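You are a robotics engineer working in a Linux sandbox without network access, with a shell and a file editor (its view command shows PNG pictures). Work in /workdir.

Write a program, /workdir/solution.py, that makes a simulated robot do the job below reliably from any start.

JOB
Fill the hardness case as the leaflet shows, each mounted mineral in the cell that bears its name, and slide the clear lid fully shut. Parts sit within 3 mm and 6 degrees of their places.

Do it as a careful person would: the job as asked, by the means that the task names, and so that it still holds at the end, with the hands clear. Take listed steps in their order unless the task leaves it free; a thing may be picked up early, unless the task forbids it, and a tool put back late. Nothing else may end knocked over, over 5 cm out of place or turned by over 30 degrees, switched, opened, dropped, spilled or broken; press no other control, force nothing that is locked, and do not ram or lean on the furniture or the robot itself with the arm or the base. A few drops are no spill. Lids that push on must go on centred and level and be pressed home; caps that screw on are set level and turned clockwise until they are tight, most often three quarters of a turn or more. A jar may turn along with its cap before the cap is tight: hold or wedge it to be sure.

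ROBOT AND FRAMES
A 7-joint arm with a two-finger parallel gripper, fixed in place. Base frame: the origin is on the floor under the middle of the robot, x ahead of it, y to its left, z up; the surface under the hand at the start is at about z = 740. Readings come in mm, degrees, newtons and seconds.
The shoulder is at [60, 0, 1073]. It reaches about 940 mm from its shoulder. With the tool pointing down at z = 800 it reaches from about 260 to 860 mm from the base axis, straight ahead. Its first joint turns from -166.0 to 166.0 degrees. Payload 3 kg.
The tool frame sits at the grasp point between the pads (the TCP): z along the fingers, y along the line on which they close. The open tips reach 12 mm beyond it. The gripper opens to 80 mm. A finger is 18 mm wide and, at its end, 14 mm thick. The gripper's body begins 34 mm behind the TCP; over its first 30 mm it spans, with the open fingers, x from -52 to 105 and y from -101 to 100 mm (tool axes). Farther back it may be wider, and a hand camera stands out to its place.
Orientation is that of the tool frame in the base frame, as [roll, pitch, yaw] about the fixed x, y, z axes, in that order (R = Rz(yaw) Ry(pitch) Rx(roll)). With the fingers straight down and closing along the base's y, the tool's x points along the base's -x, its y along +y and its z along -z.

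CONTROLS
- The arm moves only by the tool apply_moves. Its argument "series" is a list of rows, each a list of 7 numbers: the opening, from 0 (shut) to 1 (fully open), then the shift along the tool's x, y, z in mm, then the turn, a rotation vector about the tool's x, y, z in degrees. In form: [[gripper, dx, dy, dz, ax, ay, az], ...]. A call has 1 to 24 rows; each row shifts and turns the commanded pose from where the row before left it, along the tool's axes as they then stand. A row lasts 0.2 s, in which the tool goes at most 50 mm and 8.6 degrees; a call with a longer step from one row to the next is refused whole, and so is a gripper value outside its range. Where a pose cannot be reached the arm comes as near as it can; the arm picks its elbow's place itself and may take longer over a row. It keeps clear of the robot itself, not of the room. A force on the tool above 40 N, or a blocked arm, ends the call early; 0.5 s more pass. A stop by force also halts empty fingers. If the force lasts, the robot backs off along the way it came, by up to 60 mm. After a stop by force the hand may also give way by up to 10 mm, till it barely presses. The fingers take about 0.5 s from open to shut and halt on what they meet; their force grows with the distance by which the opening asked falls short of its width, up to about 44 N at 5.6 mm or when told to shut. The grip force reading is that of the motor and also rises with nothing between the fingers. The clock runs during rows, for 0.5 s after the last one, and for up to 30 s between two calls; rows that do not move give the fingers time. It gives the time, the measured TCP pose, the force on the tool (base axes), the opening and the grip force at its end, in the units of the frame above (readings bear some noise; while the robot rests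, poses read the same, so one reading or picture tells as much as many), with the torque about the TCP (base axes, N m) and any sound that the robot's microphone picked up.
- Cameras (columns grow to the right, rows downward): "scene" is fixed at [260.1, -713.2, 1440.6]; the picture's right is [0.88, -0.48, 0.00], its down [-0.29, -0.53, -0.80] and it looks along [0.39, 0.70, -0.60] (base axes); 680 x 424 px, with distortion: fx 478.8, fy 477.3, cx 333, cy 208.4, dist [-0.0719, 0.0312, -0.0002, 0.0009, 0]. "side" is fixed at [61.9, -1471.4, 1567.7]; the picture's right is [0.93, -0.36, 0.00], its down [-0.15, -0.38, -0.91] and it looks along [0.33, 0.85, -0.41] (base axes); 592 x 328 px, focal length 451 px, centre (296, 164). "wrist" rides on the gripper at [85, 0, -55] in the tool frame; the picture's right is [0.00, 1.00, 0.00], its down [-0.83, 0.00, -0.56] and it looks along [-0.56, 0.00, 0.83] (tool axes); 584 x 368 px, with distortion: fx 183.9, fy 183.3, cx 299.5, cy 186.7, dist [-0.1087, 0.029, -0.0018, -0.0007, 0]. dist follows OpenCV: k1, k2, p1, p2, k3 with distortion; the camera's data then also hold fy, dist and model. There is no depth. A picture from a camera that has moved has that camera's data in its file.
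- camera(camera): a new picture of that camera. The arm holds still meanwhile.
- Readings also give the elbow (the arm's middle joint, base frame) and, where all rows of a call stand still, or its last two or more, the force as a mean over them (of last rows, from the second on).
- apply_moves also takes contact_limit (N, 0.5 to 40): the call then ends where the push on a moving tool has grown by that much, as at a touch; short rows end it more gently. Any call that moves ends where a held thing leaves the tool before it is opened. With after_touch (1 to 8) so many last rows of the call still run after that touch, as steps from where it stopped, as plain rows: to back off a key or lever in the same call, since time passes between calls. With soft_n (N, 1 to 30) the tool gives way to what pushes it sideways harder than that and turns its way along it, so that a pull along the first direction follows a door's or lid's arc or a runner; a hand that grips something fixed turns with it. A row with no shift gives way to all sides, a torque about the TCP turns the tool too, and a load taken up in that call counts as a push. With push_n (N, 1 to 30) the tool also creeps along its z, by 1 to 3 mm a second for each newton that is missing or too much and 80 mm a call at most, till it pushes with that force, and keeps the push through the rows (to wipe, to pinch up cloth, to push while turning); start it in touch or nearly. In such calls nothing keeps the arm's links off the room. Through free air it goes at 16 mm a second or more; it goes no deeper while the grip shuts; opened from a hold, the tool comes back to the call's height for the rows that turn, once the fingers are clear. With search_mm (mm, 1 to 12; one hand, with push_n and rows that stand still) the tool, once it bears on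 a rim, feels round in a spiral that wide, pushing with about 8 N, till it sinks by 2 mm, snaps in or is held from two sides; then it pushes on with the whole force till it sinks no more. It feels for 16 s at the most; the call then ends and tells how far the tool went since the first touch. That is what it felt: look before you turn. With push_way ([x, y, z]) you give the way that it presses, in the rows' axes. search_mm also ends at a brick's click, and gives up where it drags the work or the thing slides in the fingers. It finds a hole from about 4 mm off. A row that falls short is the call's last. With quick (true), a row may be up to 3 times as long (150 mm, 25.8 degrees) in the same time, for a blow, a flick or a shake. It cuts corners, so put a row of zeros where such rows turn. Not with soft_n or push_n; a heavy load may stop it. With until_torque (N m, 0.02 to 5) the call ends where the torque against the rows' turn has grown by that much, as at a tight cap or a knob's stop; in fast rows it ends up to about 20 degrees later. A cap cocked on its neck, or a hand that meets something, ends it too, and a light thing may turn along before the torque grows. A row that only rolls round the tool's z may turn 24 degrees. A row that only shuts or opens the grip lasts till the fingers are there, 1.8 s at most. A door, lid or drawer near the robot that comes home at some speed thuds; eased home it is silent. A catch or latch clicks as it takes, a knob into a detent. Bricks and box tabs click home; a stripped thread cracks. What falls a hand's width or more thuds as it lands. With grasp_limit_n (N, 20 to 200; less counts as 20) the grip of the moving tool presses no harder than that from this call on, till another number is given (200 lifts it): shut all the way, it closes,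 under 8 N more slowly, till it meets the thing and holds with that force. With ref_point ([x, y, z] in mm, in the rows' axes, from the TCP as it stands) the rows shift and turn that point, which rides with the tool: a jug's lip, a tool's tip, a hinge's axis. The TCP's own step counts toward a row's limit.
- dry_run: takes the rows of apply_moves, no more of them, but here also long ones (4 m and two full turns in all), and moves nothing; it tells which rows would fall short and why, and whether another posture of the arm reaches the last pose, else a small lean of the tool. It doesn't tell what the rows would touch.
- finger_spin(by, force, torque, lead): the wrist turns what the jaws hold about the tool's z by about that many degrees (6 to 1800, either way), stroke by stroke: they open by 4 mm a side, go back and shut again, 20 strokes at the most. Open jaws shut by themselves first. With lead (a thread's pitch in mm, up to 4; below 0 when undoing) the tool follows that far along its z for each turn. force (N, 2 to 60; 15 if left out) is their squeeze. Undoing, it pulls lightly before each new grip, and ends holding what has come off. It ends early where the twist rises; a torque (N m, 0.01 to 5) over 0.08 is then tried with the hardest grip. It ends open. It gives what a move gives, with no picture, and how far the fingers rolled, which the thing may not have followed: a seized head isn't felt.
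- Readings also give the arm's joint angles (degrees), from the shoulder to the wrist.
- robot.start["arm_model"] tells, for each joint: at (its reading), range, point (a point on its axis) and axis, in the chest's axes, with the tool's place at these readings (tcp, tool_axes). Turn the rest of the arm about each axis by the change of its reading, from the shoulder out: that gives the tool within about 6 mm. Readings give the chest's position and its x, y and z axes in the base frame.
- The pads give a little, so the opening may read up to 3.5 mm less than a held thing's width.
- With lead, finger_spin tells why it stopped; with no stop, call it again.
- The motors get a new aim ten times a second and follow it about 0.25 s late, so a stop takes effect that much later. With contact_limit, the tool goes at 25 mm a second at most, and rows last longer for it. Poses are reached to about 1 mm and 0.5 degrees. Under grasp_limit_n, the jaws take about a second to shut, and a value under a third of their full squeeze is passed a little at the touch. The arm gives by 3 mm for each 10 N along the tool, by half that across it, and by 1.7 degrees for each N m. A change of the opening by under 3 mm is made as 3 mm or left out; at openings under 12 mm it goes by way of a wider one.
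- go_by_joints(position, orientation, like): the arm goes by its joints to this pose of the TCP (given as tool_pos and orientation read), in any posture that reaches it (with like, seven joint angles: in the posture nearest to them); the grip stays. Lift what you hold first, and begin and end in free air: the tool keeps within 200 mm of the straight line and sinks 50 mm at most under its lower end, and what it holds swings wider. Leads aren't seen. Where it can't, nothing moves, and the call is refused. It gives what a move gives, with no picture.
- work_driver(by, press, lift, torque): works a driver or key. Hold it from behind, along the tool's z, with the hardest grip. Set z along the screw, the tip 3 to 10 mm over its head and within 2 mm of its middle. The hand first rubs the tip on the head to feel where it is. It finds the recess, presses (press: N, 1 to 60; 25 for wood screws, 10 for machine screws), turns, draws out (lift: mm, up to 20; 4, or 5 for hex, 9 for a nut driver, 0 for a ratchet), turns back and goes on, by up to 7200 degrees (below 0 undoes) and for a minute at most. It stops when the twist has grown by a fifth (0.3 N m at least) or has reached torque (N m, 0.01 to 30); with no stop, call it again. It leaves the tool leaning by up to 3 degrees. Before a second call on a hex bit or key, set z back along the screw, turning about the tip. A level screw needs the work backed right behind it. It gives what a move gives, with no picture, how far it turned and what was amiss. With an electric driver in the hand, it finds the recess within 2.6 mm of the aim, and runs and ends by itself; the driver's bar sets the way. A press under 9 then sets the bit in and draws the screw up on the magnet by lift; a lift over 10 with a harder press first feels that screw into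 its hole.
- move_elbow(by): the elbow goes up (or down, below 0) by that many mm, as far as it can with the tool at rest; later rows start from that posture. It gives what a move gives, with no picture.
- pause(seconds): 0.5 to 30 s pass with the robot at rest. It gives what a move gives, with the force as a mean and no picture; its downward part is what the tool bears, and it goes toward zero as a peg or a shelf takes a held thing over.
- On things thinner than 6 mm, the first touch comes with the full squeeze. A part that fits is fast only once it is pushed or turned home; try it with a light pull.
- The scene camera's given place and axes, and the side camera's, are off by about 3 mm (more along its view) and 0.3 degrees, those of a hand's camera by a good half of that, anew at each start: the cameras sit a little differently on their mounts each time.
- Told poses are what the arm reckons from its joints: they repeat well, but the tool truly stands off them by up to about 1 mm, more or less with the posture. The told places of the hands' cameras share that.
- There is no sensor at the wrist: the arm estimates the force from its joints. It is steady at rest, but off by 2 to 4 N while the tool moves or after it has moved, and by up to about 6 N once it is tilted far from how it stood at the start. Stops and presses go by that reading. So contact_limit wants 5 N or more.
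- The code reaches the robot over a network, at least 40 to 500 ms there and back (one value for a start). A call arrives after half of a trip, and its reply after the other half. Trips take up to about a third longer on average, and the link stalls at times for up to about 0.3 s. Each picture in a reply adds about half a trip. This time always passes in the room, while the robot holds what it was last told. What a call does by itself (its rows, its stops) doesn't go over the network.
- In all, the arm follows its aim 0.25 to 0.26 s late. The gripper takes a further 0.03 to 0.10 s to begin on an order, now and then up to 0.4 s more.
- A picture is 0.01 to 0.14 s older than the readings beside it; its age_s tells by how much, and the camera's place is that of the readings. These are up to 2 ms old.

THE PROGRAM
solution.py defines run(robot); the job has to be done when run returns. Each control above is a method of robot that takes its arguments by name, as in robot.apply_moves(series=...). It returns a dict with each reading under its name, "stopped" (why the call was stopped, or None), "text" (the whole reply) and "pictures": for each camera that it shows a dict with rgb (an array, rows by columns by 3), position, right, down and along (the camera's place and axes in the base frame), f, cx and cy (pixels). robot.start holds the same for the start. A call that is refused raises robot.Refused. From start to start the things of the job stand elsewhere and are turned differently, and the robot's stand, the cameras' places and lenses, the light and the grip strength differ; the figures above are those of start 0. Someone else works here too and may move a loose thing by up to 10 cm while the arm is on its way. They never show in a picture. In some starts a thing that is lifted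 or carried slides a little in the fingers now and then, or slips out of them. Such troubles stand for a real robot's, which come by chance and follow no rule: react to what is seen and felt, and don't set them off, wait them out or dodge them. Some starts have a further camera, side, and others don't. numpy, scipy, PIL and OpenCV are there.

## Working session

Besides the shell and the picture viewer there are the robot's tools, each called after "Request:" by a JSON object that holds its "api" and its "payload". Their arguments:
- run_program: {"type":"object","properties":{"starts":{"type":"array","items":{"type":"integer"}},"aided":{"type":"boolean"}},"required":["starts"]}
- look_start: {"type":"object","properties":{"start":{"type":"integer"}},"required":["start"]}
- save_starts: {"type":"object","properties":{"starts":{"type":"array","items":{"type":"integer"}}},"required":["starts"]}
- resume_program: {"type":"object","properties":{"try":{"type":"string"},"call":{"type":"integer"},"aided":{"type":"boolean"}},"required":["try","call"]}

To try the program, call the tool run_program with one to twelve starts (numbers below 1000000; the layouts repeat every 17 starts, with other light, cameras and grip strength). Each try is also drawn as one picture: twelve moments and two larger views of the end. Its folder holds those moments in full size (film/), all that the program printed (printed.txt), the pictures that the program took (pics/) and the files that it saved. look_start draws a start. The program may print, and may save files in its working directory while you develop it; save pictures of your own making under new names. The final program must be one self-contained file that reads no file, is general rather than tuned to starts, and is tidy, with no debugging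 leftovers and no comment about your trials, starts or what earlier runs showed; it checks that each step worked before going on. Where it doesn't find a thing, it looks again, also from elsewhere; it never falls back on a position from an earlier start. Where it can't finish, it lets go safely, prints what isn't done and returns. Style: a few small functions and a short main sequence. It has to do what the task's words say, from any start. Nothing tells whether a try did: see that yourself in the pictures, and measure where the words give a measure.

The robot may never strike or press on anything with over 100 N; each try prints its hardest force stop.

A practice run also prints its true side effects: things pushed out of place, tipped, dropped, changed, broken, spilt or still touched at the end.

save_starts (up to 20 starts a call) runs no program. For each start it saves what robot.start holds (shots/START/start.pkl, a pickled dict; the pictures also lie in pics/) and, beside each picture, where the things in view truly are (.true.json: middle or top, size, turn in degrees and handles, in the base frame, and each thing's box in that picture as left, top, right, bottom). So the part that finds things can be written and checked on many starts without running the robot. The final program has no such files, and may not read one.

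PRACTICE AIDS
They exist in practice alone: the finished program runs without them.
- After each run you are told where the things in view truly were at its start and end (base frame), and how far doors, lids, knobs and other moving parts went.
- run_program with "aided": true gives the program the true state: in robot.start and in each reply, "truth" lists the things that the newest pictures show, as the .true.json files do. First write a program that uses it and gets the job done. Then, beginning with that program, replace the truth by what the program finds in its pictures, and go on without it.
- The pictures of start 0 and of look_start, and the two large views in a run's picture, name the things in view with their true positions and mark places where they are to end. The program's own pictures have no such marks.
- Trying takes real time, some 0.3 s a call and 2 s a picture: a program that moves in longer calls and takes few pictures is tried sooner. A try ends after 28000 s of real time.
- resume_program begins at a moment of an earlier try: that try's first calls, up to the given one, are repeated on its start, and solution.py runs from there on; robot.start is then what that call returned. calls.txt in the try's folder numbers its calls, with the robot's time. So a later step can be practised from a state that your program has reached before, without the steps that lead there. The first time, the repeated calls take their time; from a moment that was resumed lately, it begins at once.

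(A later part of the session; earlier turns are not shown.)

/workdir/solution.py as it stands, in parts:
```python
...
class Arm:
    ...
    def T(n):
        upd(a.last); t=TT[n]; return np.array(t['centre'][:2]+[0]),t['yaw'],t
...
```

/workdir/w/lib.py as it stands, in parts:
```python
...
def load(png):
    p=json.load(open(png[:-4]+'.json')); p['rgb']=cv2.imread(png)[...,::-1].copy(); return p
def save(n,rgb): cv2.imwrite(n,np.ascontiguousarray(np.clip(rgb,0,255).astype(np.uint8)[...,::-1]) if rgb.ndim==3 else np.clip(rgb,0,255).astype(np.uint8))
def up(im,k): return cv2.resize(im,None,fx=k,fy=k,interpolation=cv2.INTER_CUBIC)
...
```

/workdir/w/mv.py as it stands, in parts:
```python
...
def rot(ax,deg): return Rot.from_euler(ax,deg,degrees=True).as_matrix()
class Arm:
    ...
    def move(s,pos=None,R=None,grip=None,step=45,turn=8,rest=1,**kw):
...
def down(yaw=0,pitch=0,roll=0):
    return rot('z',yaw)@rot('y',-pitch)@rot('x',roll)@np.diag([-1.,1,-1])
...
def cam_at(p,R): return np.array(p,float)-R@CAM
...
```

```bash
cd /workdir; cat runs/007_start0/printed.txt | cut -c1-200; for d in runs/007*; do echo $d; grep -E "placed|LOST|MOVED|search|Error" $d/printed.txt | cut -c1-130; done
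```

```text
grip mounted talc 54.6 [679.9, 154.2, 771.5] [179.9, 0.1, -86.0] [1.1, -0.1, 1.7] [-0.01, 0.22, 0.13] 33.1 43.9
  lifted [679.7, 153.4, 836.3] 33.1 [680.0, 153.0, 833.0] [814.0, 852.0] 0
  carried [739.0, 34.8, 835.8] 33.1 [740.0, 35.0, 833.0] [811.0, 854.0] 7
  above 33.1 {'name': 'mounted talc', 'centre': [739.0, 33.0, 784.0], 'size': [34.0, 34.0, 38.0], 'yaw': 179.0, 'tilt': 7, 'foot_top_z': [763.0, 805.0]}
  set 64.9 [739.0, 32.4, 774.2] [172.9, 0.0, 178.8] [0.8, 1.0, 3.0] [-0.11, 0.21, 0.19] 33.1 44.2
  open 66.1 [739.1, 31.9, 773.2] [172.9, 0.0, 178.8] [1.3, -0.2, 2.5] [0.03, 0.26, 0.12] 39.1 0.0
  placed mounted talc [1. 0. 0.] [750.0, 788.0] 0 0.0 case [0. 0. 0.]
grip mounted calcite 77.4 [537.9, 376.7, 761.9] [-179.9, 0.1, 171.1] [1.0, -0.3, 1.7] [0.04, 0.29, 0.08] 33.1 43.7
  lifted [537.8, 376.7, 835.4] 33.1 [537.0, 377.0, 830.0] [814.0, 846.0] 0
  carried [736.6, -81.6, 835.5] 33.1 [736.0, -82.0, 830.0] [813.0, 847.0] 4
  above 33.1 {'name': 'mounted calcite', 'centre': [736.0, -80.0, 781.0], 'size': [34.0, 34.0, 33.0], 'yaw': 179.0, 'tilt': 4, 'foot_top_z': [764.0, 798.0]}
  set 88.6 [736.8, -79.8, 772.7] [-176.2, 0.1, 178.8] [1.4, -0.8, 3.0] [0.08, 0.31, -0.02] 33.1 44.3
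  open 90.1 [736.5, -79.4, 771.5] [-175.9, 0.0, 179.1] [1.5, -0.6, 1.7] [0.08, 0.31, 0.03] 39.1 0.0
  placed mounted calcite [-1.  1.  0.] [750.0, 783.0] 0 0.0 case [0. 0. 0.]
grip mounted gypsum 101.7 [758.3, 306.1, 771.4] [179.9, 0.0, 173.2] [0.6, -0.7, 3.0] [0.19, 0.16, 0.1] 33.1 44.2
  lifted [758.8, 305.8, 835.7] 33.1 [759.0, 306.0, 830.0] [813.0, 847.0] 0
  carried [736.8, -23.3, 836.2] 33.1 [737.0, -24.0, 830.0] [814.0, 847.0] 0
  above 33.1 {'name': 'mounted gypsum', 'centre': [737.0, -24.0, 782.0], 'size': [34.0, 34.0, 34.0], 'yaw': -91.0, 'tilt': 0, 'foot_top_z': [765.0, 799.0]}
   stopped: stopped in row 8: the force on the tool changed by as much as was asked; the commanded pose now lies on the row's line, as far along as the tool got
  set 112.1 [738.2, -23.5, 772.3] [-180.0, -0.2, 179.2] [0.0, 0.6, 2.0] [-0.08, 0.09, -0.01] 33.1 44.0
  open 113.5 [738.2, -23.5, 772.3] [-180.0, -0.2, 179.2] [0.2, 0.5, 1.6] [-0.1, 0.11, -0.01] 39.1 0.1
  placed mounted gypsum [ 0. -1.  0.] [750.0, 784.0] 0 0.0 case [0. 0. 0.]
grip mounted fluorite 124.2 [779.1, 183.0, 771.5] [180.0, 0.0, 170.0] [1.0, 0.0, 2.1] [0.04, 0.08, 0.09] 33.1 43.9
  lifted [779.4, 182.6, 835.9] 33.1 [779.0, 183.0, 831.0] [813.0, 848.0] 0
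  carried [681.0, 35.9, 835.6] 33.1 [681.0, 36.0, 831.0] [811.0, 850.0] 7
  above 33.1 {'name': 'mounted fluorite', 'centre': [680.0, 34.0, 781.0], 'size': [34.0, 34.0, 35.0], 'yaw': -1.0, 'tilt': 7, 'foot_top_z': [762.0, 801.0]}
  set 133.2 [681.1, 33.6, 774.2] [173.1, 0.0, 178.9] [0.1, 1.5, 4.7] [-0.05, 0.1, 0.0] 33.1 43.6
  open 134.6 [681.0, 33.5, 773.1] [173.1, 0.0, 178.9] [0.2, 1.0, 2.2] [-0.07, 0.14, 0.01] 39.1 0.0
  placed mounted fluorite [-0.  0.  0.] [750.0, 785.0] 0 0.0 case [0. 0. 0.]
grip mounted orthoclase 145.4 [585.2, 219.9, 770.7] [-180.0, 0.0, -177.7] [0.2, 0.6, 1.5] [-0.08, 0.18, 0.09] 33.1 43.4
  lifted [585.6, 220.2, 836.4] 33.1 [586.0, 220.0, 831.0] [815.0, 848.0] 0
  carried [678.4, -80.6, 835.7] 33.1 [679.0, -81.0, 828.0] [810.0, 845.0] 4
  above 33.1 {'name': 'mounted orthoclase', 'centre': [679.0, -79.0, 779.0], 'size': [34.0, 34.0, 33.0], 'yaw': -1.0, 'tilt': 4, 'foot_top_z': [761.0, 797.0]}
   stopped: stopped in row 7: the force on the tool changed by as much as was asked; the commanded pose now lies on the row's line, as far along as the tool got
  set 155.4 [678.8, -77.9, 775.5] [-176.2, 0.0, 178.9] [-0.2, 0.5, 1.9] [0.01, 0.1, 0.04] 33.1 44.5
  open 157.0 [678.8, -77.9, 775.5] [-176.2, 0.0, 178.9] [0.0, 0.3, 1.4] [-0.02, 0.1, 0.03] 39.1 0.0
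  placed mounted orthoclase [1. 1. 0.] [750.0, 783.0] 0 0.0 case [0. 0. 0.]
grip mounted apatite 168.7 [673.9, 295.3, 770.7] [180.0, 0.1, -178.9] [0.4, 0.2, 0.8] [0.03, 0.26, 0.08] 33.1 44.0
  lifted [673.7, 296.0, 835.8] 33.1 [673.0, 296.0, 832.0] [814.0, 849.0] 0
  carried [680.2, -22.0, 835.7] 33.1 [680.0, -22.0, 831.0] [814.0, 849.0] 0
  above 33.1 {'name': 'mounted apatite', 'centre': [680.0, -22.0, 783.0], 'size': [34.0, 34.0, 35.0], 'yaw': 179.0, 'tilt': 0, 'foot_top_z': [765.0, 801.0]}
  set 179.1 [680.0, -21.6, 771.9] [-180.0, 0.1, 179.1] [0.1, -0.1, 3.2] [-0.06, 0.09, -0.04] 33.1 43.9
  open 180.3 [679.8, -21.4, 769.7] [-180.0, 0.1, 179.1] [0.1, -0.1, 1.4] [-0.02, 0.19, 0.04] 39.1 0.1
  placed mounted apatite [0. 0. 0.] [750.0, 785.0] 0 0.0 case [0. 0. 0.]
grip mounted quartz 192.3 [615.6, 317.7, 770.8] [-179.8, 0.0, -166.1] [1.6, 1.1, 1.7] [-0.09, 0.22, 0.14] 33.1 44.3
  lifted [615.4, 317.9, 836.3] 33.1 [615.0, 318.0, 831.0] [814.0, 849.0] 0
  carried [623.4, 37.0, 835.1] 33.1 [623.0, 38.0, 830.0] [811.0, 849.0] 7
  above 33.1 {'name': 'mounted quartz', 'centre': [623.0, 35.0, 781.0], 'size': [34.0, 34.0, 34.0], 'yaw': 179.0, 'tilt': 7, 'foot_top_z': [762.0, 801.0]}
  set 202.2 [623.1, 34.4, 774.1] [172.8, 0.2, 178.9] [0.5, 1.9, 3.2] [-0.02, 0.24, -0.02] 33.1 44.1
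  open 203.4 [623.2, 34.4, 772.9] [173.2, 0.0, 178.9] [0.4, 1.0, 2.7] [-0.1, 0.18, 0.16] 39.1 0.1
  placed mounted quartz [-0. -0.  0.] [750.0, 784.0] 0 0.0 case [0. 0. 0.]
grip mounted corundum 214.2 [669.8, 203.1, 770.4] [179.9, -0.2, 173.0] [1.0, -1.3, 1.6] [0.1, 0.23, 0.06] 33.1 43.6
  lifted [670.1, 202.9, 835.7] 33.1 [670.0, 203.0, 832.0] [814.0, 849.0] 0
  carried [621.6, -80.0, 836.2] 33.1 [622.0, -80.0, 832.0] [813.0, 851.0] 4
  above 33.1 {'name': 'mounted corundum', 'centre': [622.0, -77.0, 782.0], 'size': [34.0, 34.0, 35.0], 'yaw': 89.0, 'tilt': 4, 'foot_top_z': [764.0, 801.0]}
   stopped: stopped in row 6: the force on the tool changed by as much as was asked; the commanded pose now lies on the row's line, as far along as the tool got
  set 223.8 [621.4, -77.4, 777.3] [-175.9, 0.0, 179.2] [-0.1, -1.3, 1.0] [0.12, 0.17, 0.11] 33.1 43.7
  search time: 241.5 | tool_pos: [619.3, -83.9, 772.3] | orientation: [-176.4, 0.0, 178.0] | contact_force: [0.4, -0.3, 8.3] | mean force: [-0.09, 0.43, 7.65] | ft_torque: [0.2, 0.37, 0.02] | opening:
  open 243.8 [619.4, -83.8, 772.3] [-176.4, 0.0, 178.0] [0.7, 0.2, 0.9] [0.12, 0.32, -0.03] 39.1 0.1
  placed mounted corundum [1. 1. 0.] [750.0, 785.0] 0 0.0 case [-2. -6.  0.]
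grip mounted topaz 256.2 [669.3, 389.0, 763.2] [-179.7, 0.1, 150.0] [1.2, -0.5, 5.6] [-0.05, 0.24, 0.17] 33.1 44.5
  lifted [668.6, 388.0, 835.9] 33.1 [669.0, 388.0, 831.0] [812.0, 850.0] 0
  carried [619.4, -27.2, 834.1] 33.1 [620.0, -27.0, 829.0] [810.0, 848.0] 0
  above 33.1 {'name': 'mounted topaz', 'centre': [620.0, -27.0, 781.0], 'size': [34.0, 34.0, 37.0], 'yaw': 89.0, 'tilt': 0, 'foot_top_z': [762.0, 800.0]}
   stopped: stopped in row 8: the force on the tool changed by as much as was asked; the commanded pose now lies on the row's line, as far along as the tool got
  set 267.2 [619.7, -26.6, 773.6] [-179.9, 0.1, 179.0] [0.1, 0.0, 1.2] [-0.05, 0.16, 0.06] 33.1 44.3
  open 268.6 [619.7, -26.6, 773.6] [-179.9, 0.1, 179.0] [0.4, -0.1, 0.6] [-0.05, 0.14, 0.07] 39.1 0.0
  placed mounted topaz [-0. -0.  0.] [750.0, 787.0] 0 0.0 case [0. 0. 0.]
runs/007_start0
  placed mounted talc [1. 0. 0.] [750.0, 788.0] 0 0.0 case [0. 0. 0.]
  placed mounted calcite [-1.  1.  0.] [750.0, 783.0] 0 0.0 case [0. 0. 0.]
  placed mounted gypsum [ 0. -1.  0.] [750.0, 784.0] 0 0.0 case [0. 0. 0.]
  placed mounted fluorite [-0.  0.  0.] [750.0, 785.0] 0 0.0 case [0. 0. 0.]
  placed mounted orthoclase [1. 1. 0.] [750.0, 783.0] 0 0.0 case [0. 0. 0.]
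  placed mounted apatite [0. 0. 0.] [750.0, 785.0] 0 0.0 case [0. 0. 0.]
  placed mounted quartz [-0. -0.  0.] [750.0, 784.0] 0 0.0 case [0. 0. 0.]
  search time: 241.5 | tool_pos: [619.3, -83.9, 772.3] | orientation: [-176.4, 0.0, 178.0] | contact_force: [0.4, -0.3, 8.3] | mea
  placed mounted corundum [1. 1. 0.] [750.0, 785.0] 0 0.0 case [-2. -6.  0.]
  placed mounted topaz [-0. -0.  0.] [750.0, 787.0] 0 0.0 case [0. 0. 0.]
runs/007_start1
  placed mounted calcite [-0.7  0.8  0. ] [750.0, 783.0] 0 0.0 case [0. 0. 0.]
  search time: 81.0 | tool_pos: [616.5, 13.5, 771.5] | orientation: [180.0, -0.4, 174.1] | contact_force: [-0.7, 0.5, 0.4] | mean 
  placed mounted gypsum [0.2 0.1 0. ] [750.0, 784.0] 0 0.0 case [-3. -1.  0.]
  placed mounted fluorite [-1.1 -0.7  0. ] [750.0, 785.0] 0 0.0 case [0. 0. 0.]
  placed mounted orthoclase [1.1 0.7 0. ] [750.0, 783.0] 0 0.0 case [0. 0. 0.]
  placed mounted apatite [-1.  0.  0.] [750.0, 785.0] 0 0.0 case [0. 0. 0.]
  search time: 167.6 | tool_pos: [504.7, 91.9, 773.9] | orientation: [173.5, -0.3, 173.6] | contact_force: [-3.0, -5.4, 5.1] | mea
  placed mounted quartz [1.6 1.3 0. ] [750.0, 784.0] 0 1.0 case [-4. 10.  0.]
  search time: 203.7 | tool_pos: [484.2, -25.0, 776.8] | orientation: [-176.2, 0.3, 170.7] | contact_force: [-3.3, -2.7, 8.0] | me
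  placed mounted corundum [0.5 1.4 0. ] [750.0, 785.0] 0 0.0 case [-6. -6.  0.]
  search time: 230.1 | tool_pos: [492.2, 31.6, 772.1] | orientation: [-179.8, -0.3, 170.9] | contact_force: [-2.1, 0.8, 1.5] | mea
  placed mounted topaz [ 0.3 -0.1  0. ] [750.0, 787.0] 0 0.0 case [-1.  0.  0.]
runs/007_start2
  placed mounted talc [ 0.1 -1.   0. ] [750.0, 788.0] 0 0.0 case [0. 0. 0.]
LOST in carry
  placed mounted fluorite [ 0. -1.  0.] [750.0, 785.0] 0 0.0 case [0. 0. 0.]
  search time: 127.2 | tool_pos: [745.9, -94.3, 776.3] | orientation: [-176.6, 0.5, -179.5] | contact_force: [6.4, 2.3, 6.7] | mea
  placed mounted orthoclase [-3. -0.  0.] [750.0, 783.0] 0 0.0 case [-5. -9.  0.]
  placed mounted quartz [ 0. -1.  0.] [750.0, 784.0] 0 0.0 case [0. 0. 0.]
LOST in carry
  search time: 187.9 | tool_pos: [687.7, -94.1, 773.6] | orientation: [-176.6, -0.1, -179.2] | contact_force: [-0.3, -0.4, 0.8] | 
  placed mounted corundum [0. 0. 0.] [750.0, 785.0] 0 0.0 case [0. 0. 0.]
  placed mounted topaz [0. 0. 0.] [750.0, 787.0] 0 0.0 case [0. 0. 0.]
runs/007_start3
  placed mounted talc [ 0. -1.  0.] [750.0, 788.0] 0 0.0 case [0. 0. 0.]
  search time: 71.6 | tool_pos: [628.5, -23.7, 772.8] | orientation: [-177.1, 0.0, -178.5] | contact_force: [-0.3, 0.2, 0.0] | mea
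  placed mounted calcite [-0. -0.  0.] [750.0, 783.0] 0 0.0 case [0. 0. 0.]
  placed mounted gypsum [ 1. -1.  0.] [750.0, 784.0] 0 0.0 case [0. 0. 0.]
  placed mounted fluorite [ 0. -1.  0.] [750.0, 785.0] 0 0.0 case [0. 0. 0.]
  placed mounted orthoclase [ 1. -0.  0.] [750.0, 783.0] 0 0.0 case [0. 0. 0.]
  placed mounted apatite [ 0. -1.  0.] [750.0, 785.0] 0 0.0 case [0. 0. 0.]
  placed mounted corundum [1. 1. 0.] [750.0, 785.0] 0 0.0 case [0. 0. 0.]
  search time: 204.5 | tool_pos: [512.9, 32.1, 773.8] | orientation: [180.0, 0.2, -177.5] | contact_force: [0.9, -0.1, 5.0] | mean
  placed mounted topaz [-1.  0.  0.] [750.0, 787.0] 0 0.0 case [1. 0. 0.]
runs/007_start4
  search time: 62.9 | tool_pos: [670.0, 63.4, 776.2] | orientation: [173.9, -0.2, -180.0] | contact_force: [1.7, -0.4, 1.4] | mean
  placed mounted talc [ 0. -0.  0.] [750.0, 788.0] 0 0.0 case [0. 0. 0.]
  placed mounted calcite [-0.  1.  0.] [750.0, 783.0] 0 0.0 case [0. 0. 0.]
  placed mounted fluorite [-1. -1.  0.] [750.0, 785.0] 0 0.0 case [0. 0. 0.]
  placed mounted orthoclase [-1.  1.  0.] [750.0, 783.0] 0 0.0 case [0. 0. 0.]
  placed mounted apatite [0. 0. 0.] [750.0, 785.0] 0 0.0 case [0. 0. 0.]
  search time: 174.6 | tool_pos: [554.4, 62.0, 773.5] | orientation: [173.7, 0.1, -179.5] | contact_force: [2.4, -0.3, 1.5] | mean
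  placed mounted quartz [0. 0. 0.] [750.0, 784.0] 0 0.0 case [0. 0. 0.]
  search time: 211.3 | tool_pos: [552.0, -59.5, 772.8] | orientation: [-176.4, 0.4, -179.0] | contact_force: [2.2, 3.5, 9.8] | mea
  placed mounted corundum [-1.  1.  0.] [750.0, 785.0] 0 0.0 case [-4. -8.  0.]
  placed mounted topaz [-0.  0.  0.] [750.0, 787.0] 0 0.0 case [0. 0. 0.]
runs/007_start5
  placed mounted talc [-0. -1.  0.] [750.0, 788.0] 0 0.0 case [0. 0. 0.]
  search time: 76.6 | tool_pos: [724.1, -95.3, 781.0] | orientation: [-176.7, -0.1, -180.0] | contact_force: [0.0, 1.2, 0.5] | mea
  placed mounted calcite [-1.  0.  0.] [750.0, 783.0] 0 0.0 case [0. 0. 0.]
  placed mounted gypsum [0. 0. 0.] [750.0, 784.0] 0 0.0 case [0. 0. 0.]
  placed mounted fluorite [1. 0. 0.] [750.0, 785.0] 0 0.0 case [0. 0. 0.]
  placed mounted orthoclase [-1.  1.  0.] [750.0, 783.0] 0 0.0 case [0. 0. 0.]
  placed mounted apatite [0. 1. 0.] [750.0, 785.0] 0 0.0 case [0. 0. 0.]
  placed mounted quartz [-0. -0.  0.] [750.0, 784.0] 0 0.0 case [0. 0. 0.]
  search time: 198.9 | tool_pos: [606.8, -95.0, 772.3] | orientation: [-177.0, -0.4, 178.9] | contact_force: [0.7, -3.1, -1.6] | m
  placed mounted corundum [0. 1. 0.] [750.0, 785.0] 0 0.0 case [-1. -2.  0.]
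  placed mounted topaz [-1.  1.  0.] [750.0, 787.0] 0 0.0 case [0. 0. 0.]
```

```bash
cd /workdir; grep -B6 -A2 LOST runs/007_start2/printed.txt | cut -c1-200; cd w; python3 -c "
from lib import *
for s in range(6):
    L=pickle.load(open(f'../runs/007_start{s}/log.pkl','rb')); out=[]
    for e in L:
        if e['tag'].startswith('above'):
            t=e['truth']['mounted '+e['tag'][6:]]; st=e['state']; R=Rot.from_euler('xyz',st['orientation'],degrees=True).as_matrix()
            d=R.T@(np.array(t['centre'])-st['tool_pos']); d[2]+=t['size'][2]/2; out.append('%.0f/%.0f'%(d[0],d[2]))
    print(s,out)
L=pickle.load(open('../runs/007_start2/log.pkl','rb'))
ims=[up(e['pic']['rgb'][::-1,::-1],1.3) for e in L if e['tag']=='lost' and e['pic']['f']<200]+[up(e['pic']['rgb'][::-1,::-1],1.3) for e in L if e['tag'] in('full0','above topaz')]
save('a.png',np.vstack([np.hstack(ims[:2]),np.hstack(ims[2:4])]))
"
```

```text
  open 58.1 [806.6, 29.7, 772.9] [173.1, 0.1, -178.1] [0.2, -0.9, 0.5] [-0.05, 0.05, 0.07] 39.1 0.0
  placed mounted talc [ 0.1 -1.   0. ] [750.0, 788.0] 0 0.0 case [0. 0. 0.]
grip mounted calcite 68.1 [652.1, 230.0, 771.1] [179.8, -0.3, -178.1] [0.1, -1.4, 1.1] [0.05, 0.0, 0.09] 33.1 32.8
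  lifted [651.6, 229.2, 835.9] 33.1 [651.0, 229.0, 830.0] [814.0, 846.0] 0
   stopped: stopped in row 13: the held thing left the tool; the commanded pose is now the measured one
  carried [811.7, -83.1, 836.4] 0.0 [808.0, -86.0, 772.0] [750.0, 794.0] 17
LOST in carry
{'name': 'mounted calcite', 'centre': [808.0, -86.0, 772.0], 'size': [34.0, 34.0, 33.0], 'yaw': -76.0, 'tilt': 17, 'foot_top_z': [750.0, 794.0]}
grip mounted fluorite 83.8 [726.6, 284.2, 771.2] [180.0, 0.0, -153.3] [0.1, 0.3, 1.8] [-0.12, 0.06, 0.23] 33.1 33.0
--
  placed mounted quartz [ 0. -1.  0.] [750.0, 784.0] 0 0.0 case [0. 0. 0.]
   stopped: stopped in row 7: the force on the tool changed by as much as was asked; the commanded pose now lies on the row's line, as far along as the tool got
grip mounted corundum 160.8 [675.0, 384.8, 763.8] [179.9, 0.1, -177.0] [-0.8, 0.6, 1.1] [-0.1, 0.03, 0.17] 33.1 33.3
  lifted [674.5, 384.9, 836.1] 33.1 [675.0, 384.0, 830.0] [812.0, 847.0] 0
   stopped: stopped in row 6: the held thing left the tool; the commanded pose is now the measured one
  carried [679.5, 220.2, 836.8] 0.0 [678.0, 258.0, 766.0] [749.0, 784.0] 0
LOST in carry
{'name': 'mounted corundum', 'centre': [678.0, 258.0, 766.0], 'size': [34.0, 34.0, 35.0], 'yaw': 93.0, 'tilt': 0, 'foot_top_z': [749.0, 784.0]}
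grip mounted corundum 175.9 [677.4, 258.1, 771.5] [180.0, 0.1, -87.1] [0.1, 0.3, 0.0] [-0.11, 0.14, 0.11] 33.1 33.0
0 ['-0/22', '1/22', '0/22', '1/23', '-1/25', '0/22', '-0/22', '-1/22', '-0/23']
1 ['1/22', '-1/22', '0/23', '0/22', '1/22', '-0/22', '-0/26', '1/21']
2 ['0/22', '0/22', '1/27', '-0/22', '-1/23', '0/21']
3 ['1/22', '1/23', '0/24', '0/22', '-1/22', '1/22', '-1/23', '1/24']
4 ['-0/25', '0/25', '1/22', '1/22', '1/22', '-0/22', '-0/22', '-0/22']
5 ['0/21', '0/31', '0/24', '-1/21', '0/22', '1/24', '-0/22', '0/21', '1/21']
```

View /workdir/w/a.png

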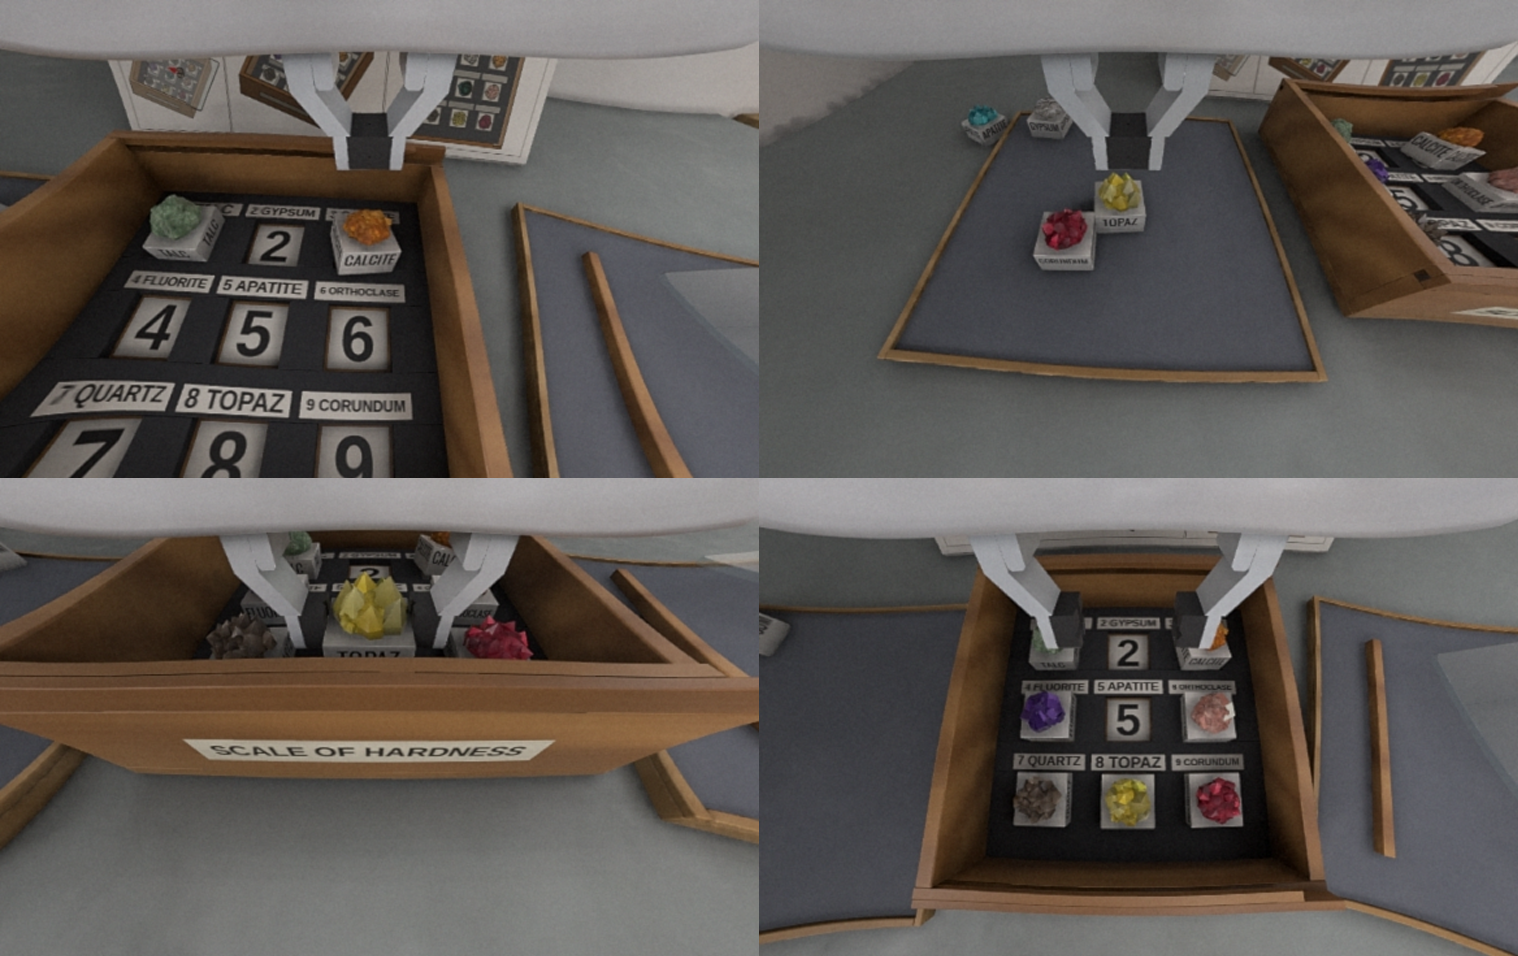

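```bash
cd /workdir; cp solution.py w/collect1.py; cat w/mv.py > solution.py; cat >> solution.py <<'E'
NAMES='talc gypsum calcite fluorite apatite orthoclase quartz topaz corundum'.split()
def run(robot):
    a=Arm(robot); log=[]; TT={}
    def upd(r):
        for t in r['truth']: TT[t['name']]=t
    upd(robot.start)
    def T(n):
        upd(a.last); t=TT[n]; return np.array(t['centre'][:2]+[0]),t['yaw'],t
    def pic(tag,cam='wrist'):
        r=robot.camera(camera=cam); upd(r); a.last={**a.last,'truth':r['truth']}
        log.append(dict(tag=tag,pic=r['pictures'][cam],truth=dict(TT),state={k:v for k,v in a.last.items() if k not in('truth','pictures')}))
    def view(tag,cam,yaw=0,pitch=0):
        R=down(yaw,pitch); a.move(cam_at(cam,R),R,rest=2); pic(tag)
    try:
        view('over',[520,0,1120],0,-15)
        c,cy,_=T('hardness case')
        view('lid0',[540,c[1]-330,1020],-20,-15)
        l,ly,t=T('sliding lid'); az=np.degrees(np.arctan2(l[1],l[0]-60))
        for k,dy in enumerate((-60,0,60,150)):
            view('lid%d'%(k+1),l+rot('z',az+dy)@[-85,0,915],az+dy,0)
        l,ly,t=T('sliding lid')
        for k in range(4):
            d=(ly+45+90*k-az+100)%360-100
            a.move(l+[0,0,850],down(az+(d if k==0 else 40)))
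            view('corner%d'%k,l+rot('z',az+d)@[-135,0,875],az+d,0)
        a.move(l+[0,0,900],down(az+40))
        a.move(a.pos*[1,1,0]+[0,0,900],down(0))
        c,cy,_=T('hardness case')
        for k,(dy,pt) in enumerate(((-70,0),(70,0),(0,-20),(0,0))):
            view('case%d'%k,c+rot('z',dy)@[-75 if pt==0 else -40,0,915],dy,pt)
        view('min0',[540,c[1]+230,1000],0,-15)
        view('min1',[560,c[1]+380,1000],20,-10)
        for n in NAMES:
            m,my,t=T('mounted '+n); az=np.degrees(np.arctan2(m[1],m[0]-60)); r=np.hypot(m[0]-60,m[1])
            if r>760 or n in ('gypsum','quartz'):
                a.move(m+rot('z',az)@[min(25,780-r),0,840],down(az),rest=2); pic('hover '+n)
    finally:
        pickle.dump(log,open('log.pkl','wb'))
E
```

```text
(no output)
```

Request:
{"api": "run_program", "payload": {"starts": [6,7,8,9,10,11,12,13,14,15,16], "aided": true}}

```text
start 6: the program ran to its end; ended at 81 s after 44 calls; force stops 0; side effects: none; picture: runs/008_start6/film.png
truly, at the start (base frame, mm): hardness case middle [710.0, 19.0, 771.0], turned -94.0 degrees; mounted talc middle [592.0, 228.0, 768.0], turned -160.0 degrees; mounted gypsum middle [733.0, 280.0, 766.0], turned -11.0 degrees; mounted calcite middle [638.0, 347.0, 765.0], turned 95.0 degrees; mounted fluorite middle [758.0, 204.0, 766.0], turned -81.0 degrees; mounted apatite middle [697.0, 338.0, 767.0], turned 74.0 degrees; mounted orthoclase middle [766.0, 343.0, 766.0], turned -117.0 degrees; mounted quartz middle [701.0, 436.0, 757.0], turned -92.0 degrees; mounted topaz middle [580.0, 374.0, 768.0], turned 42.0 degrees; mounted corundum middle [596.0, 433.0, 757.0], turned -98.0 degrees; sliding lid middle [565.0, -310.0, 769.0], turned 125.0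 degrees
truly, at the end (base frame, mm): hardness case middle [710.0, 19.0, 771.0], turned -94.0 degrees; mounted talc middle [592.0, 228.0, 768.0], turned -160.0 degrees; mounted gypsum middle [733.0, 280.0, 766.0], turned -11.0 degrees; mounted calcite middle [638.0, 347.0, 765.0], turned 95.0 degrees; mounted fluorite middle [758.0, 204.0, 766.0], turned -81.0 degrees; mounted apatite middle [697.0, 338.0, 767.0], turned 74.0 degrees; mounted orthoclase middle [766.0, 343.0, 766.0], turned -117.0 degrees; mounted quartz middle [701.0, 436.0, 757.0], turned -92.0 degrees; mounted topaz middle [580.0, 374.0, 768.0], turned 42.0 degrees; mounted corundum middle [596.0, 433.0, 757.0], turned -98.0 degrees; sliding lid middle [565.0, -310.0, 769.0], turned 125.0 degrees; mineral board middle [680.0, 280.0, 746.0], turned -90.0 degrees

start 7: the program ran to its end; ended at 58 s after 42 calls; force stops 0; side effects: none; picture: runs/008_start7/film.png
truly, at the start (base frame, mm): hardness case middle [559.0, -80.0, 771.0], turned -84.0 degrees; mounted talc middle [631.0, 94.0, 768.0], turned 37.0 degrees; mounted gypsum middle [696.0, 266.0, 766.0], turned -179.0 degrees; mounted calcite middle [566.0, 166.0, 765.0], turned -88.0 degrees; mounted fluorite middle [749.0, 170.0, 766.0], turned -83.0 degrees; mounted apatite middle [494.0, 333.0, 758.0], turned 71.0 degrees; mounted orthoclase middle [566.0, 90.0, 766.0], turned -84.0 degrees; mounted quartz middle [487.0, 151.0, 757.0], turned -128.0 degrees; mounted topaz middle [637.0, 171.0, 768.0], turned -173.0 degrees; mounted corundum middle [608.0, 337.0, 757.0], turned 94.0 degrees; sliding lid middle [695.0, -448.0, 769.0], turned -165.0 degrees; mineral board middle [644.0, 167.0, 746.0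], turned -90.0 degrees
truly, at the end (base frame, mm): hardness case middle [559.0, -80.0, 771.0], turned -84.0 degrees; mounted talc middle [631.0, 94.0, 768.0], turned 37.0 degrees; mounted gypsum middle [696.0, 266.0, 766.0], turned -179.0 degrees; mounted calcite middle [566.0, 166.0, 765.0], turned -88.0 degrees; mounted fluorite middle [749.0, 170.0, 766.0], turned -83.0 degrees; mounted apatite middle [494.0, 333.0, 758.0], turned 71.0 degrees; mounted orthoclase middle [566.0, 90.0, 766.0], turned -84.0 degrees; mounted quartz middle [487.0, 151.0, 757.0], turned -128.0 degrees; mounted topaz middle [637.0, 171.0, 768.0], turned -173.0 degrees; mounted corundum middle [608.0, 337.0, 757.0], turned 94.0 degrees; sliding lid middle [695.0, -448.0, 769.0], turned -165.0 degrees; mineral board middle [644.0, 167.0, 746.0], turned -90.0 degrees

start 8: the program ran to its end; ended at 76 s after 44 calls; force stops 0; side effects: none; picture: runs/008_start8/film.png
truly, at the start (base frame, mm): hardness case middle [648.0, -80.0, 771.0], turned -92.0 degrees; mounted talc middle [701.0, 92.0, 768.0], turned -142.0 degrees; mounted gypsum middle [656.0, 335.0, 757.0], turned 11.0 degrees; mounted calcite middle [552.0, 180.0, 765.0], turned -88.0 degrees; mounted fluorite middle [684.0, 233.0, 766.0], turned -159.0 degrees; mounted apatite middle [766.0, 328.0, 758.0], turned 109.0 degrees; mounted orthoclase middle [530.0, 102.0, 766.0], turned 99.0 degrees; mounted quartz middle [711.0, 338.0, 757.0], turned -179.0 degrees; mounted topaz middle [508.0, 336.0, 759.0], turned -85.0 degrees; mounted corundum middle [558.0, 236.0, 766.0], turned 157.0 degrees; sliding lid middle [572.0, -406.0, 769.0], turned -156.0 degrees; mineral board middle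 [630.0, 180.0, 746.0], turned -90.0 degrees
truly, at the end (base frame, mm): hardness case middle [648.0, -80.0, 771.0], turned -92.0 degrees; mounted talc middle [701.0, 92.0, 768.0], turned -142.0 degrees; mounted gypsum middle [656.0, 335.0, 757.0], turned 11.0 degrees; mounted calcite middle [552.0, 180.0, 765.0], turned -88.0 degrees; mounted fluorite middle [684.0, 233.0, 766.0], turned -159.0 degrees; mounted apatite middle [766.0, 328.0, 758.0], turned 109.0 degrees; mounted orthoclase middle [530.0, 102.0, 766.0], turned 99.0 degrees; mounted quartz middle [711.0, 338.0, 757.0], turned -179.0 degrees; mounted topaz middle [508.0, 336.0, 759.0], turned -85.0 degrees; mounted corundum middle [558.0, 236.0, 766.0], turned 157.0 degrees; sliding lid middle [572.0, -406.0, 769.0], turned -156.0 degrees; mineral board middle [630.0, 180.0, 746.0], turned -90.0 degrees

start 9: the program ran to its end; ended at 63 s after 42 calls; force stops 0; side effects: none; picture: runs/008_start9/film.png
truly, at the start (base frame, mm): hardness case middle [661.0, 15.0, 771.0], turned -86.0 degrees; mounted talc middle [554.0, 437.0, 759.0], turned -63.0 degrees; mounted gypsum middle [695.0, 432.0, 757.0], turned -162.0 degrees; mounted calcite middle [602.0, 280.0, 765.0], turned -88.0 degrees; mounted fluorite middle [758.0, 204.0, 766.0], turned -81.0 degrees; mounted apatite middle [657.0, 375.0, 767.0], turned 99.0 degrees; mounted orthoclase middle [602.0, 204.0, 766.0], turned -84.0 degrees; mounted quartz middle [777.0, 336.0, 766.0], turned 153.0 degrees; mounted topaz middle [581.0, 365.0, 768.0], turned 53.0 degrees; mounted corundum middle [677.0, 311.0, 766.0], turned -7.0 degrees; sliding lid middle [643.0, -304.0, 769.0], turned 138.0 degrees
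truly, at the end (base frame, mm): hardness case middle [661.0, 15.0, 771.0], turned -86.0 degrees; mounted talc middle [554.0, 437.0, 759.0], turned -63.0 degrees; mounted gypsum middle [695.0, 432.0, 757.0], turned -162.0 degrees; mounted calcite middle [602.0, 280.0, 765.0], turned -88.0 degrees; mounted fluorite middle [758.0, 204.0, 766.0], turned -81.0 degrees; mounted apatite middle [657.0, 375.0, 767.0], turned 99.0 degrees; mounted orthoclase middle [602.0, 204.0, 766.0], turned -84.0 degrees; mounted quartz middle [777.0, 336.0, 766.0], turned 153.0 degrees; mounted topaz middle [581.0, 365.0, 768.0], turned 53.0 degrees; mounted corundum middle [677.0, 311.0, 766.0], turned -7.0 degrees; sliding lid middle [643.0, -304.0, 769.0], turned 138.0 degrees; mineral board middle [680.0, 280.0, 746.0], turned -90.0 degrees; hardness case leaflet middle [978.0, 43.0, 873.0], turned -88.0 degrees

start 10: the program ran to its end; ended at 65 s after 42 calls; force stops 0; side effects: none; picture: runs/008_start10/film.png
truly, at the start (base frame, mm): hardness case middle [673.0, -87.0, 771.0], turned -88.0 degrees; mounted talc middle [778.0, 202.0, 768.0], turned 116.0 degrees; mounted gypsum middle [744.0, 339.0, 757.0], turned -97.0 degrees; mounted calcite middle [575.0, 167.0, 765.0], turned -90.0 degrees; mounted fluorite middle [778.0, 96.0, 766.0], turned 11.0 degrees; mounted apatite middle [714.0, 270.0, 767.0], turned 71.0 degrees; mounted orthoclase middle [600.0, 103.0, 766.0], turned -85.0 degrees; mounted quartz middle [542.0, 338.0, 757.0], turned -73.0 degrees; mounted topaz middle [646.0, 260.0, 768.0], turned -108.0 degrees; mounted corundum middle [658.0, 173.0, 766.0], turned -21.0 degrees; sliding lid middle [670.0, -428.0, 769.0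], turned 28.0 degrees; mineral board middle [679.0, 177.0, 746.0], turned -91.0 degrees
truly, at the end (base frame, mm): hardness case middle [673.0, -87.0, 771.0], turned -88.0 degrees; mounted talc middle [778.0, 202.0, 768.0], turned 116.0 degrees; mounted gypsum middle [744.0, 339.0, 757.0], turned -97.0 degrees; mounted calcite middle [575.0, 167.0, 765.0], turned -90.0 degrees; mounted fluorite middle [778.0, 96.0, 766.0], turned 11.0 degrees; mounted apatite middle [714.0, 270.0, 767.0], turned 71.0 degrees; mounted orthoclase middle [600.0, 103.0, 766.0], turned -85.0 degrees; mounted quartz middle [542.0, 338.0, 757.0], turned -73.0 degrees; mounted topaz middle [646.0, 260.0, 768.0], turned -108.0 degrees; mounted corundum middle [658.0, 173.0, 766.0], turned -21.0 degrees; sliding lid middle [670.0, -428.0, 769.0], turned 28.0 degrees; mineral board middle [679.0, 177.0, 746.0], turned -91.0 degrees

start 11: the program ran to its end; ended at 66 s after 43 calls; force stops 0; side effects: none; picture: runs/008_start11/film.png
truly, at the start (base frame, mm): hardness case middle [646.0, -135.0, 771.0], turned -92.0 degrees; mounted talc middle [630.0, 54.0, 768.0], turned -86.0 degrees; mounted gypsum middle [566.0, 115.0, 766.0], turned 62.0 degrees; mounted calcite middle [755.0, 284.0, 756.0], turned 7.0 degrees; mounted fluorite middle [617.0, 210.0, 766.0], turned -94.0 degrees; mounted apatite middle [682.0, 209.0, 767.0], turned 72.0 degrees; mounted orthoclase middle [552.0, 54.0, 766.0], turned -84.0 degrees; mounted quartz middle [717.0, 66.0, 766.0], turned 95.0 degrees; mounted topaz middle [680.0, 277.0, 759.0], turned -170.0 degrees; mounted corundum middle [548.0, 199.0, 766.0], turned -51.0 degrees; sliding lid middle [595.0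, -438.0, 769.0], turned 158.0 degrees; lid board middle [623.0, -400.0, 748.0], turned -95.0 degrees
truly, at the end (base frame, mm): hardness case middle [646.0, -135.0, 771.0], turned -92.0 degrees; mounted talc middle [630.0, 54.0, 768.0], turned -86.0 degrees; mounted gypsum middle [566.0, 115.0, 766.0], turned 62.0 degrees; mounted calcite middle [755.0, 284.0, 756.0], turned 7.0 degrees; mounted fluorite middle [617.0, 210.0, 766.0], turned -94.0 degrees; mounted apatite middle [682.0, 209.0, 767.0], turned 72.0 degrees; mounted orthoclase middle [552.0, 54.0, 766.0], turned -84.0 degrees; mounted quartz middle [717.0, 66.0, 766.0], turned 95.0 degrees; mounted topaz middle [680.0, 277.0, 759.0], turned -170.0 degrees; mounted corundum middle [548.0, 199.0, 766.0], turned -51.0 degrees; sliding lid middle [595.0, -438.0, 769.0], turned 158.0 degrees; mineral board middle [630.0, 130.0, 746.0], turned -90.0 degrees; hardness case leaflet middle [902.0, -133.0, 873.0], turned -88.0 degrees

start 12: the program ran to its end; ended at 78 s after 43 calls; force stops 0; side effects: none; picture: runs/008_start12/film.png
truly, at the start (base frame, mm): hardness case middle [655.0, -39.0, 771.0], turned -95.0 degrees; mounted talc middle [692.0, 156.0, 768.0], turned -1.0 degrees; mounted gypsum middle [556.0, 144.0, 766.0], turned 101.0 degrees; mounted calcite middle [539.0, 377.0, 756.0], turned 178.0 degrees; mounted fluorite middle [530.0, 222.0, 766.0], turned 22.0 degrees; mounted apatite middle [671.0, 319.0, 767.0], turned -97.0 degrees; mounted orthoclase middle [615.0, 218.0, 766.0], turned 43.0 degrees; mounted quartz middle [731.0, 210.0, 766.0], turned -137.0 degrees; mounted topaz middle [538.0, 309.0, 768.0], turned -134.0 degrees; mounted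 corundum middle [640.0, 387.0, 757.0], turned 71.0 degrees; sliding lid middle [579.0, -410.0, 769.0], turned -43.0 degrees; mineral board middle [630.0, 230.0, 746.0], turned -90.0 degrees
truly, at the end (base frame, mm): hardness case middle [655.0, -39.0, 771.0], turned -95.0 degrees; mounted talc middle [692.0, 156.0, 768.0], turned -1.0 degrees; mounted gypsum middle [556.0, 144.0, 766.0], turned 101.0 degrees; mounted calcite middle [539.0, 377.0, 756.0], turned 178.0 degrees; mounted fluorite middle [530.0, 222.0, 766.0], turned 22.0 degrees; mounted apatite middle [671.0, 319.0, 767.0], turned -97.0 degrees; mounted orthoclase middle [615.0, 218.0, 766.0], turned 43.0 degrees; mounted quartz middle [731.0, 210.0, 766.0], turned -137.0 degrees; mounted topaz middle [538.0, 309.0, 768.0], turned -134.0 degrees; mounted corundum middle [640.0, 387.0, 757.0], turned 71.0 degrees; sliding lid middle [579.0, -410.0, 769.0], turned -43.0 degrees; mineral board middle [630.0, 230.0, 746.0], turned -90.0 degrees; hardness case leaflet middle [904.0, -97.0, 873.0], turned -92.0 degrees

start 13: the program ran to its end; ended at 82 s after 44 calls; force stops 0; side effects: none; picture: runs/008_start13/film.png
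truly, at the start (base frame, mm): hardness case middle [700.0, -37.0, 771.0], turned -83.0 degrees; mounted talc middle [764.0, 385.0, 759.0], turned 89.0 degrees; mounted gypsum middle [619.0, 302.0, 766.0], turned 179.0 degrees; mounted calcite middle [623.0, 243.0, 765.0], turned 99.0 degrees; mounted fluorite middle [541.0, 387.0, 757.0], turned -172.0 degrees; mounted apatite middle [682.0, 292.0, 767.0], turned 53.0 degrees; mounted orthoclase middle [763.0, 157.0, 766.0], turned 26.0 degrees; mounted quartz middle [678.0, 388.0, 757.0], turned 157.0 degrees; mounted topaz middle [682.0, 164.0, 768.0], turned -44.0 degrees; mounted corundum middle [585.0, 146.0, 766.0], turned -10.0 degrees; sliding lid middle [631.0, -382.0, 769.0], turned 30.0 degrees
truly, at the end (base frame, mm): hardness case middle [700.0, -37.0, 771.0], turned -83.0 degrees; mounted talc middle [831.0, 391.0, 759.0], turned 96.0 degrees; mounted gypsum middle [619.0, 302.0, 766.0], turned 179.0 degrees; mounted calcite middle [623.0, 243.0, 765.0], turned 99.0 degrees; mounted fluorite middle [541.0, 387.0, 757.0], turned -172.0 degrees; mounted apatite middle [682.0, 292.0, 767.0], turned 53.0 degrees; mounted orthoclase middle [763.0, 157.0, 766.0], turned 26.0 degrees; mounted quartz middle [678.0, 388.0, 757.0], turned 157.0 degrees; mounted topaz middle [682.0, 164.0, 768.0], turned -44.0 degrees; mounted corundum middle [585.0, 146.0, 766.0], turned -10.0 degrees; sliding lid middle [631.0, -382.0, 769.0], turned 30.0 degrees; mineral board middle [680.0, 230.0, 746.0], turned -90.0 degrees; deck board middle [645.0, 190.0, 541.0], turned -90.0 degrees

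start 14: the program ran to its end; ended at 72 s after 44 calls; force stops 0; side effects: none; picture: runs/008_start14/film.png
truly, at the start (base frame, mm): hardness case middle [694.0, -78.0, 771.0], turned -86.0 degrees; mounted talc middle [661.0, 102.0, 768.0], turned 123.0 degrees; mounted gypsum middle [710.0, 336.0, 757.0], turned 7.0 degrees; mounted calcite middle [622.0, 251.0, 765.0], turned 53.0 degrees; mounted fluorite middle [732.0, 95.0, 766.0], turned 73.0 degrees; mounted apatite middle [569.0, 329.0, 758.0], turned 105.0 degrees; mounted orthoclase middle [598.0, 171.0, 766.0], turned 135.0 degrees; mounted quartz middle [733.0, 189.0, 766.0], turned -154.0 degrees; mounted topaz middle [816.0, 332.0, 759.0], turned 109.0 degrees; mounted corundum middle [647.0, 338.0, 757.0], turned -37.0 degrees; sliding lid middle [638.0, -462.0, 768.0], turned -97.0 degrees; lid board middle [662.0, -376.0, 748.0], turned -90.0 degrees
truly, at the end (base frame, mm): hardness case middle [694.0, -78.0, 771.0], turned -86.0 degrees; mounted talc middle [661.0, 102.0, 768.0], turned 123.0 degrees; mounted gypsum middle [710.0, 336.0, 757.0], turned 7.0 degrees; mounted calcite middle [622.0, 251.0, 765.0], turned 53.0 degrees; mounted fluorite middle [732.0, 95.0, 766.0], turned 73.0 degrees; mounted apatite middle [569.0, 329.0, 758.0], turned 105.0 degrees; mounted orthoclase middle [598.0, 171.0, 766.0], turned 135.0 degrees; mounted quartz middle [733.0, 189.0, 766.0], turned -154.0 degrees; mounted topaz middle [816.0, 332.0, 759.0], turned 109.0 degrees; mounted corundum middle [647.0, 338.0, 757.0], turned -37.0 degrees; sliding lid middle [638.0, -462.0, 768.0], turned -97.0 degrees; mineral board middle [680.0, 180.0, 746.0], turned -90.0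 degrees

start 15: the program ran to its end; ended at 72 s after 47 calls; force stops 0; side effects: none; picture: runs/008_start15/film.png
truly, at the start (base frame, mm): hardness case middle [669.0, 14.0, 771.0], turned -87.0 degrees; mounted talc middle [763.0, 279.0, 768.0], turned 56.0 degrees; mounted gypsum middle [595.0, 264.0, 766.0], turned 16.0 degrees; mounted calcite middle [592.0, 322.0, 765.0], turned -175.0 degrees; mounted fluorite middle [762.0, 339.0, 766.0], turned 67.0 degrees; mounted apatite middle [537.0, 431.0, 758.0], turned -91.0 degrees; mounted orthoclase middle [620.0, 199.0, 766.0], turned -68.0 degrees; mounted quartz middle [808.0, 433.0, 757.0], turned 15.0 degrees; mounted topaz middle [697.0, 436.0, 759.0], turned -77.0 degrees; mounted corundum middle [722.0, 195.0, 766.0], turned -40.0 degrees; sliding lid middle [632.0, -354.0, 768.0], turned -124.0 degrees; mineral board middle [680.0, 280.0, 746.0], turned -90.0 degrees
truly, at the end (base frame, mm): hardness case middle [669.0, 14.0, 771.0], turned -87.0 degrees; mounted talc middle [763.0, 279.0, 768.0], turned 56.0 degrees; mounted gypsum middle [595.0, 264.0, 766.0], turned 16.0 degrees; mounted calcite middle [592.0, 322.0, 765.0], turned -175.0 degrees; mounted fluorite middle [762.0, 339.0, 766.0], turned 67.0 degrees; mounted apatite middle [537.0, 431.0, 758.0], turned -91.0 degrees; mounted orthoclase middle [620.0, 199.0, 766.0], turned -68.0 degrees; mounted quartz middle [808.0, 433.0, 757.0], turned 15.0 degrees; mounted topaz middle [697.0, 436.0, 759.0], turned -77.0 degrees; mounted corundum middle [722.0, 195.0, 766.0], turned -40.0 degrees; sliding lid middle [632.0, -354.0, 768.0], turned -124.0 degrees; mineral board middle [680.0, 280.0, 746.0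], turned -90.0 degrees; hardness case leaflet middle [955.0, 73.0, 873.0], turned -97.0 degrees

start 16: the program ran to its end; ended at 68 s after 42 calls; force stops 0; side effects: none; picture: runs/008_start16/film.png
truly, at the start (base frame, mm): hardness case middle [660.0, -29.0, 771.0], turned -92.0 degrees; mounted talc middle [605.0, 143.0, 768.0], turned -141.0 degrees; mounted gypsum middle [665.0, 381.0, 757.0], turned -5.0 degrees; mounted calcite middle [536.0, 305.0, 765.0], turned 74.0 degrees; mounted fluorite middle [555.0, 218.0, 766.0], turned -65.0 degrees; mounted apatite middle [722.0, 288.0, 767.0], turned 96.0 degrees; mounted orthoclase middle [537.0, 158.0, 766.0], turned 30.0 degrees; mounted quartz middle [719.0, 176.0, 766.0], turned -78.0 degrees; mounted topaz middle [571.0, 378.0, 759.0], turned 100.0 degrees; mounted corundum middle [612.0, 300.0, 766.0], turned -34.0 degrees; sliding lid middle [588.0, -387.0, 768.0], turned -6.0 degrees; lid board middle [630.0, -300.0, 748.0], turned -90.0 degrees
truly, at the end (base frame, mm): hardness case middle [660.0, -29.0, 771.0], turned -92.0 degrees; mounted talc middle [605.0, 143.0, 768.0], turned -141.0 degrees; mounted gypsum middle [665.0, 381.0, 757.0], turned -5.0 degrees; mounted calcite middle [536.0, 305.0, 765.0], turned 74.0 degrees; mounted fluorite middle [555.0, 218.0, 766.0], turned -65.0 degrees; mounted apatite middle [722.0, 288.0, 767.0], turned 96.0 degrees; mounted orthoclase middle [537.0, 158.0, 766.0], turned 30.0 degrees; mounted quartz middle [719.0, 176.0, 766.0], turned -78.0 degrees; mounted topaz middle [571.0, 378.0, 759.0], turned 100.0 degrees; mounted corundum middle [612.0, 300.0, 766.0], turned -34.0 degrees; sliding lid middle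 [588.0, -387.0, 768.0], turned -6.0 degrees; mineral board middle [630.0, 230.0, 746.0], turned -90.0 degrees; hardness case leaflet middle [914.0, -81.0, 873.0], turned -85.0 degrees
```

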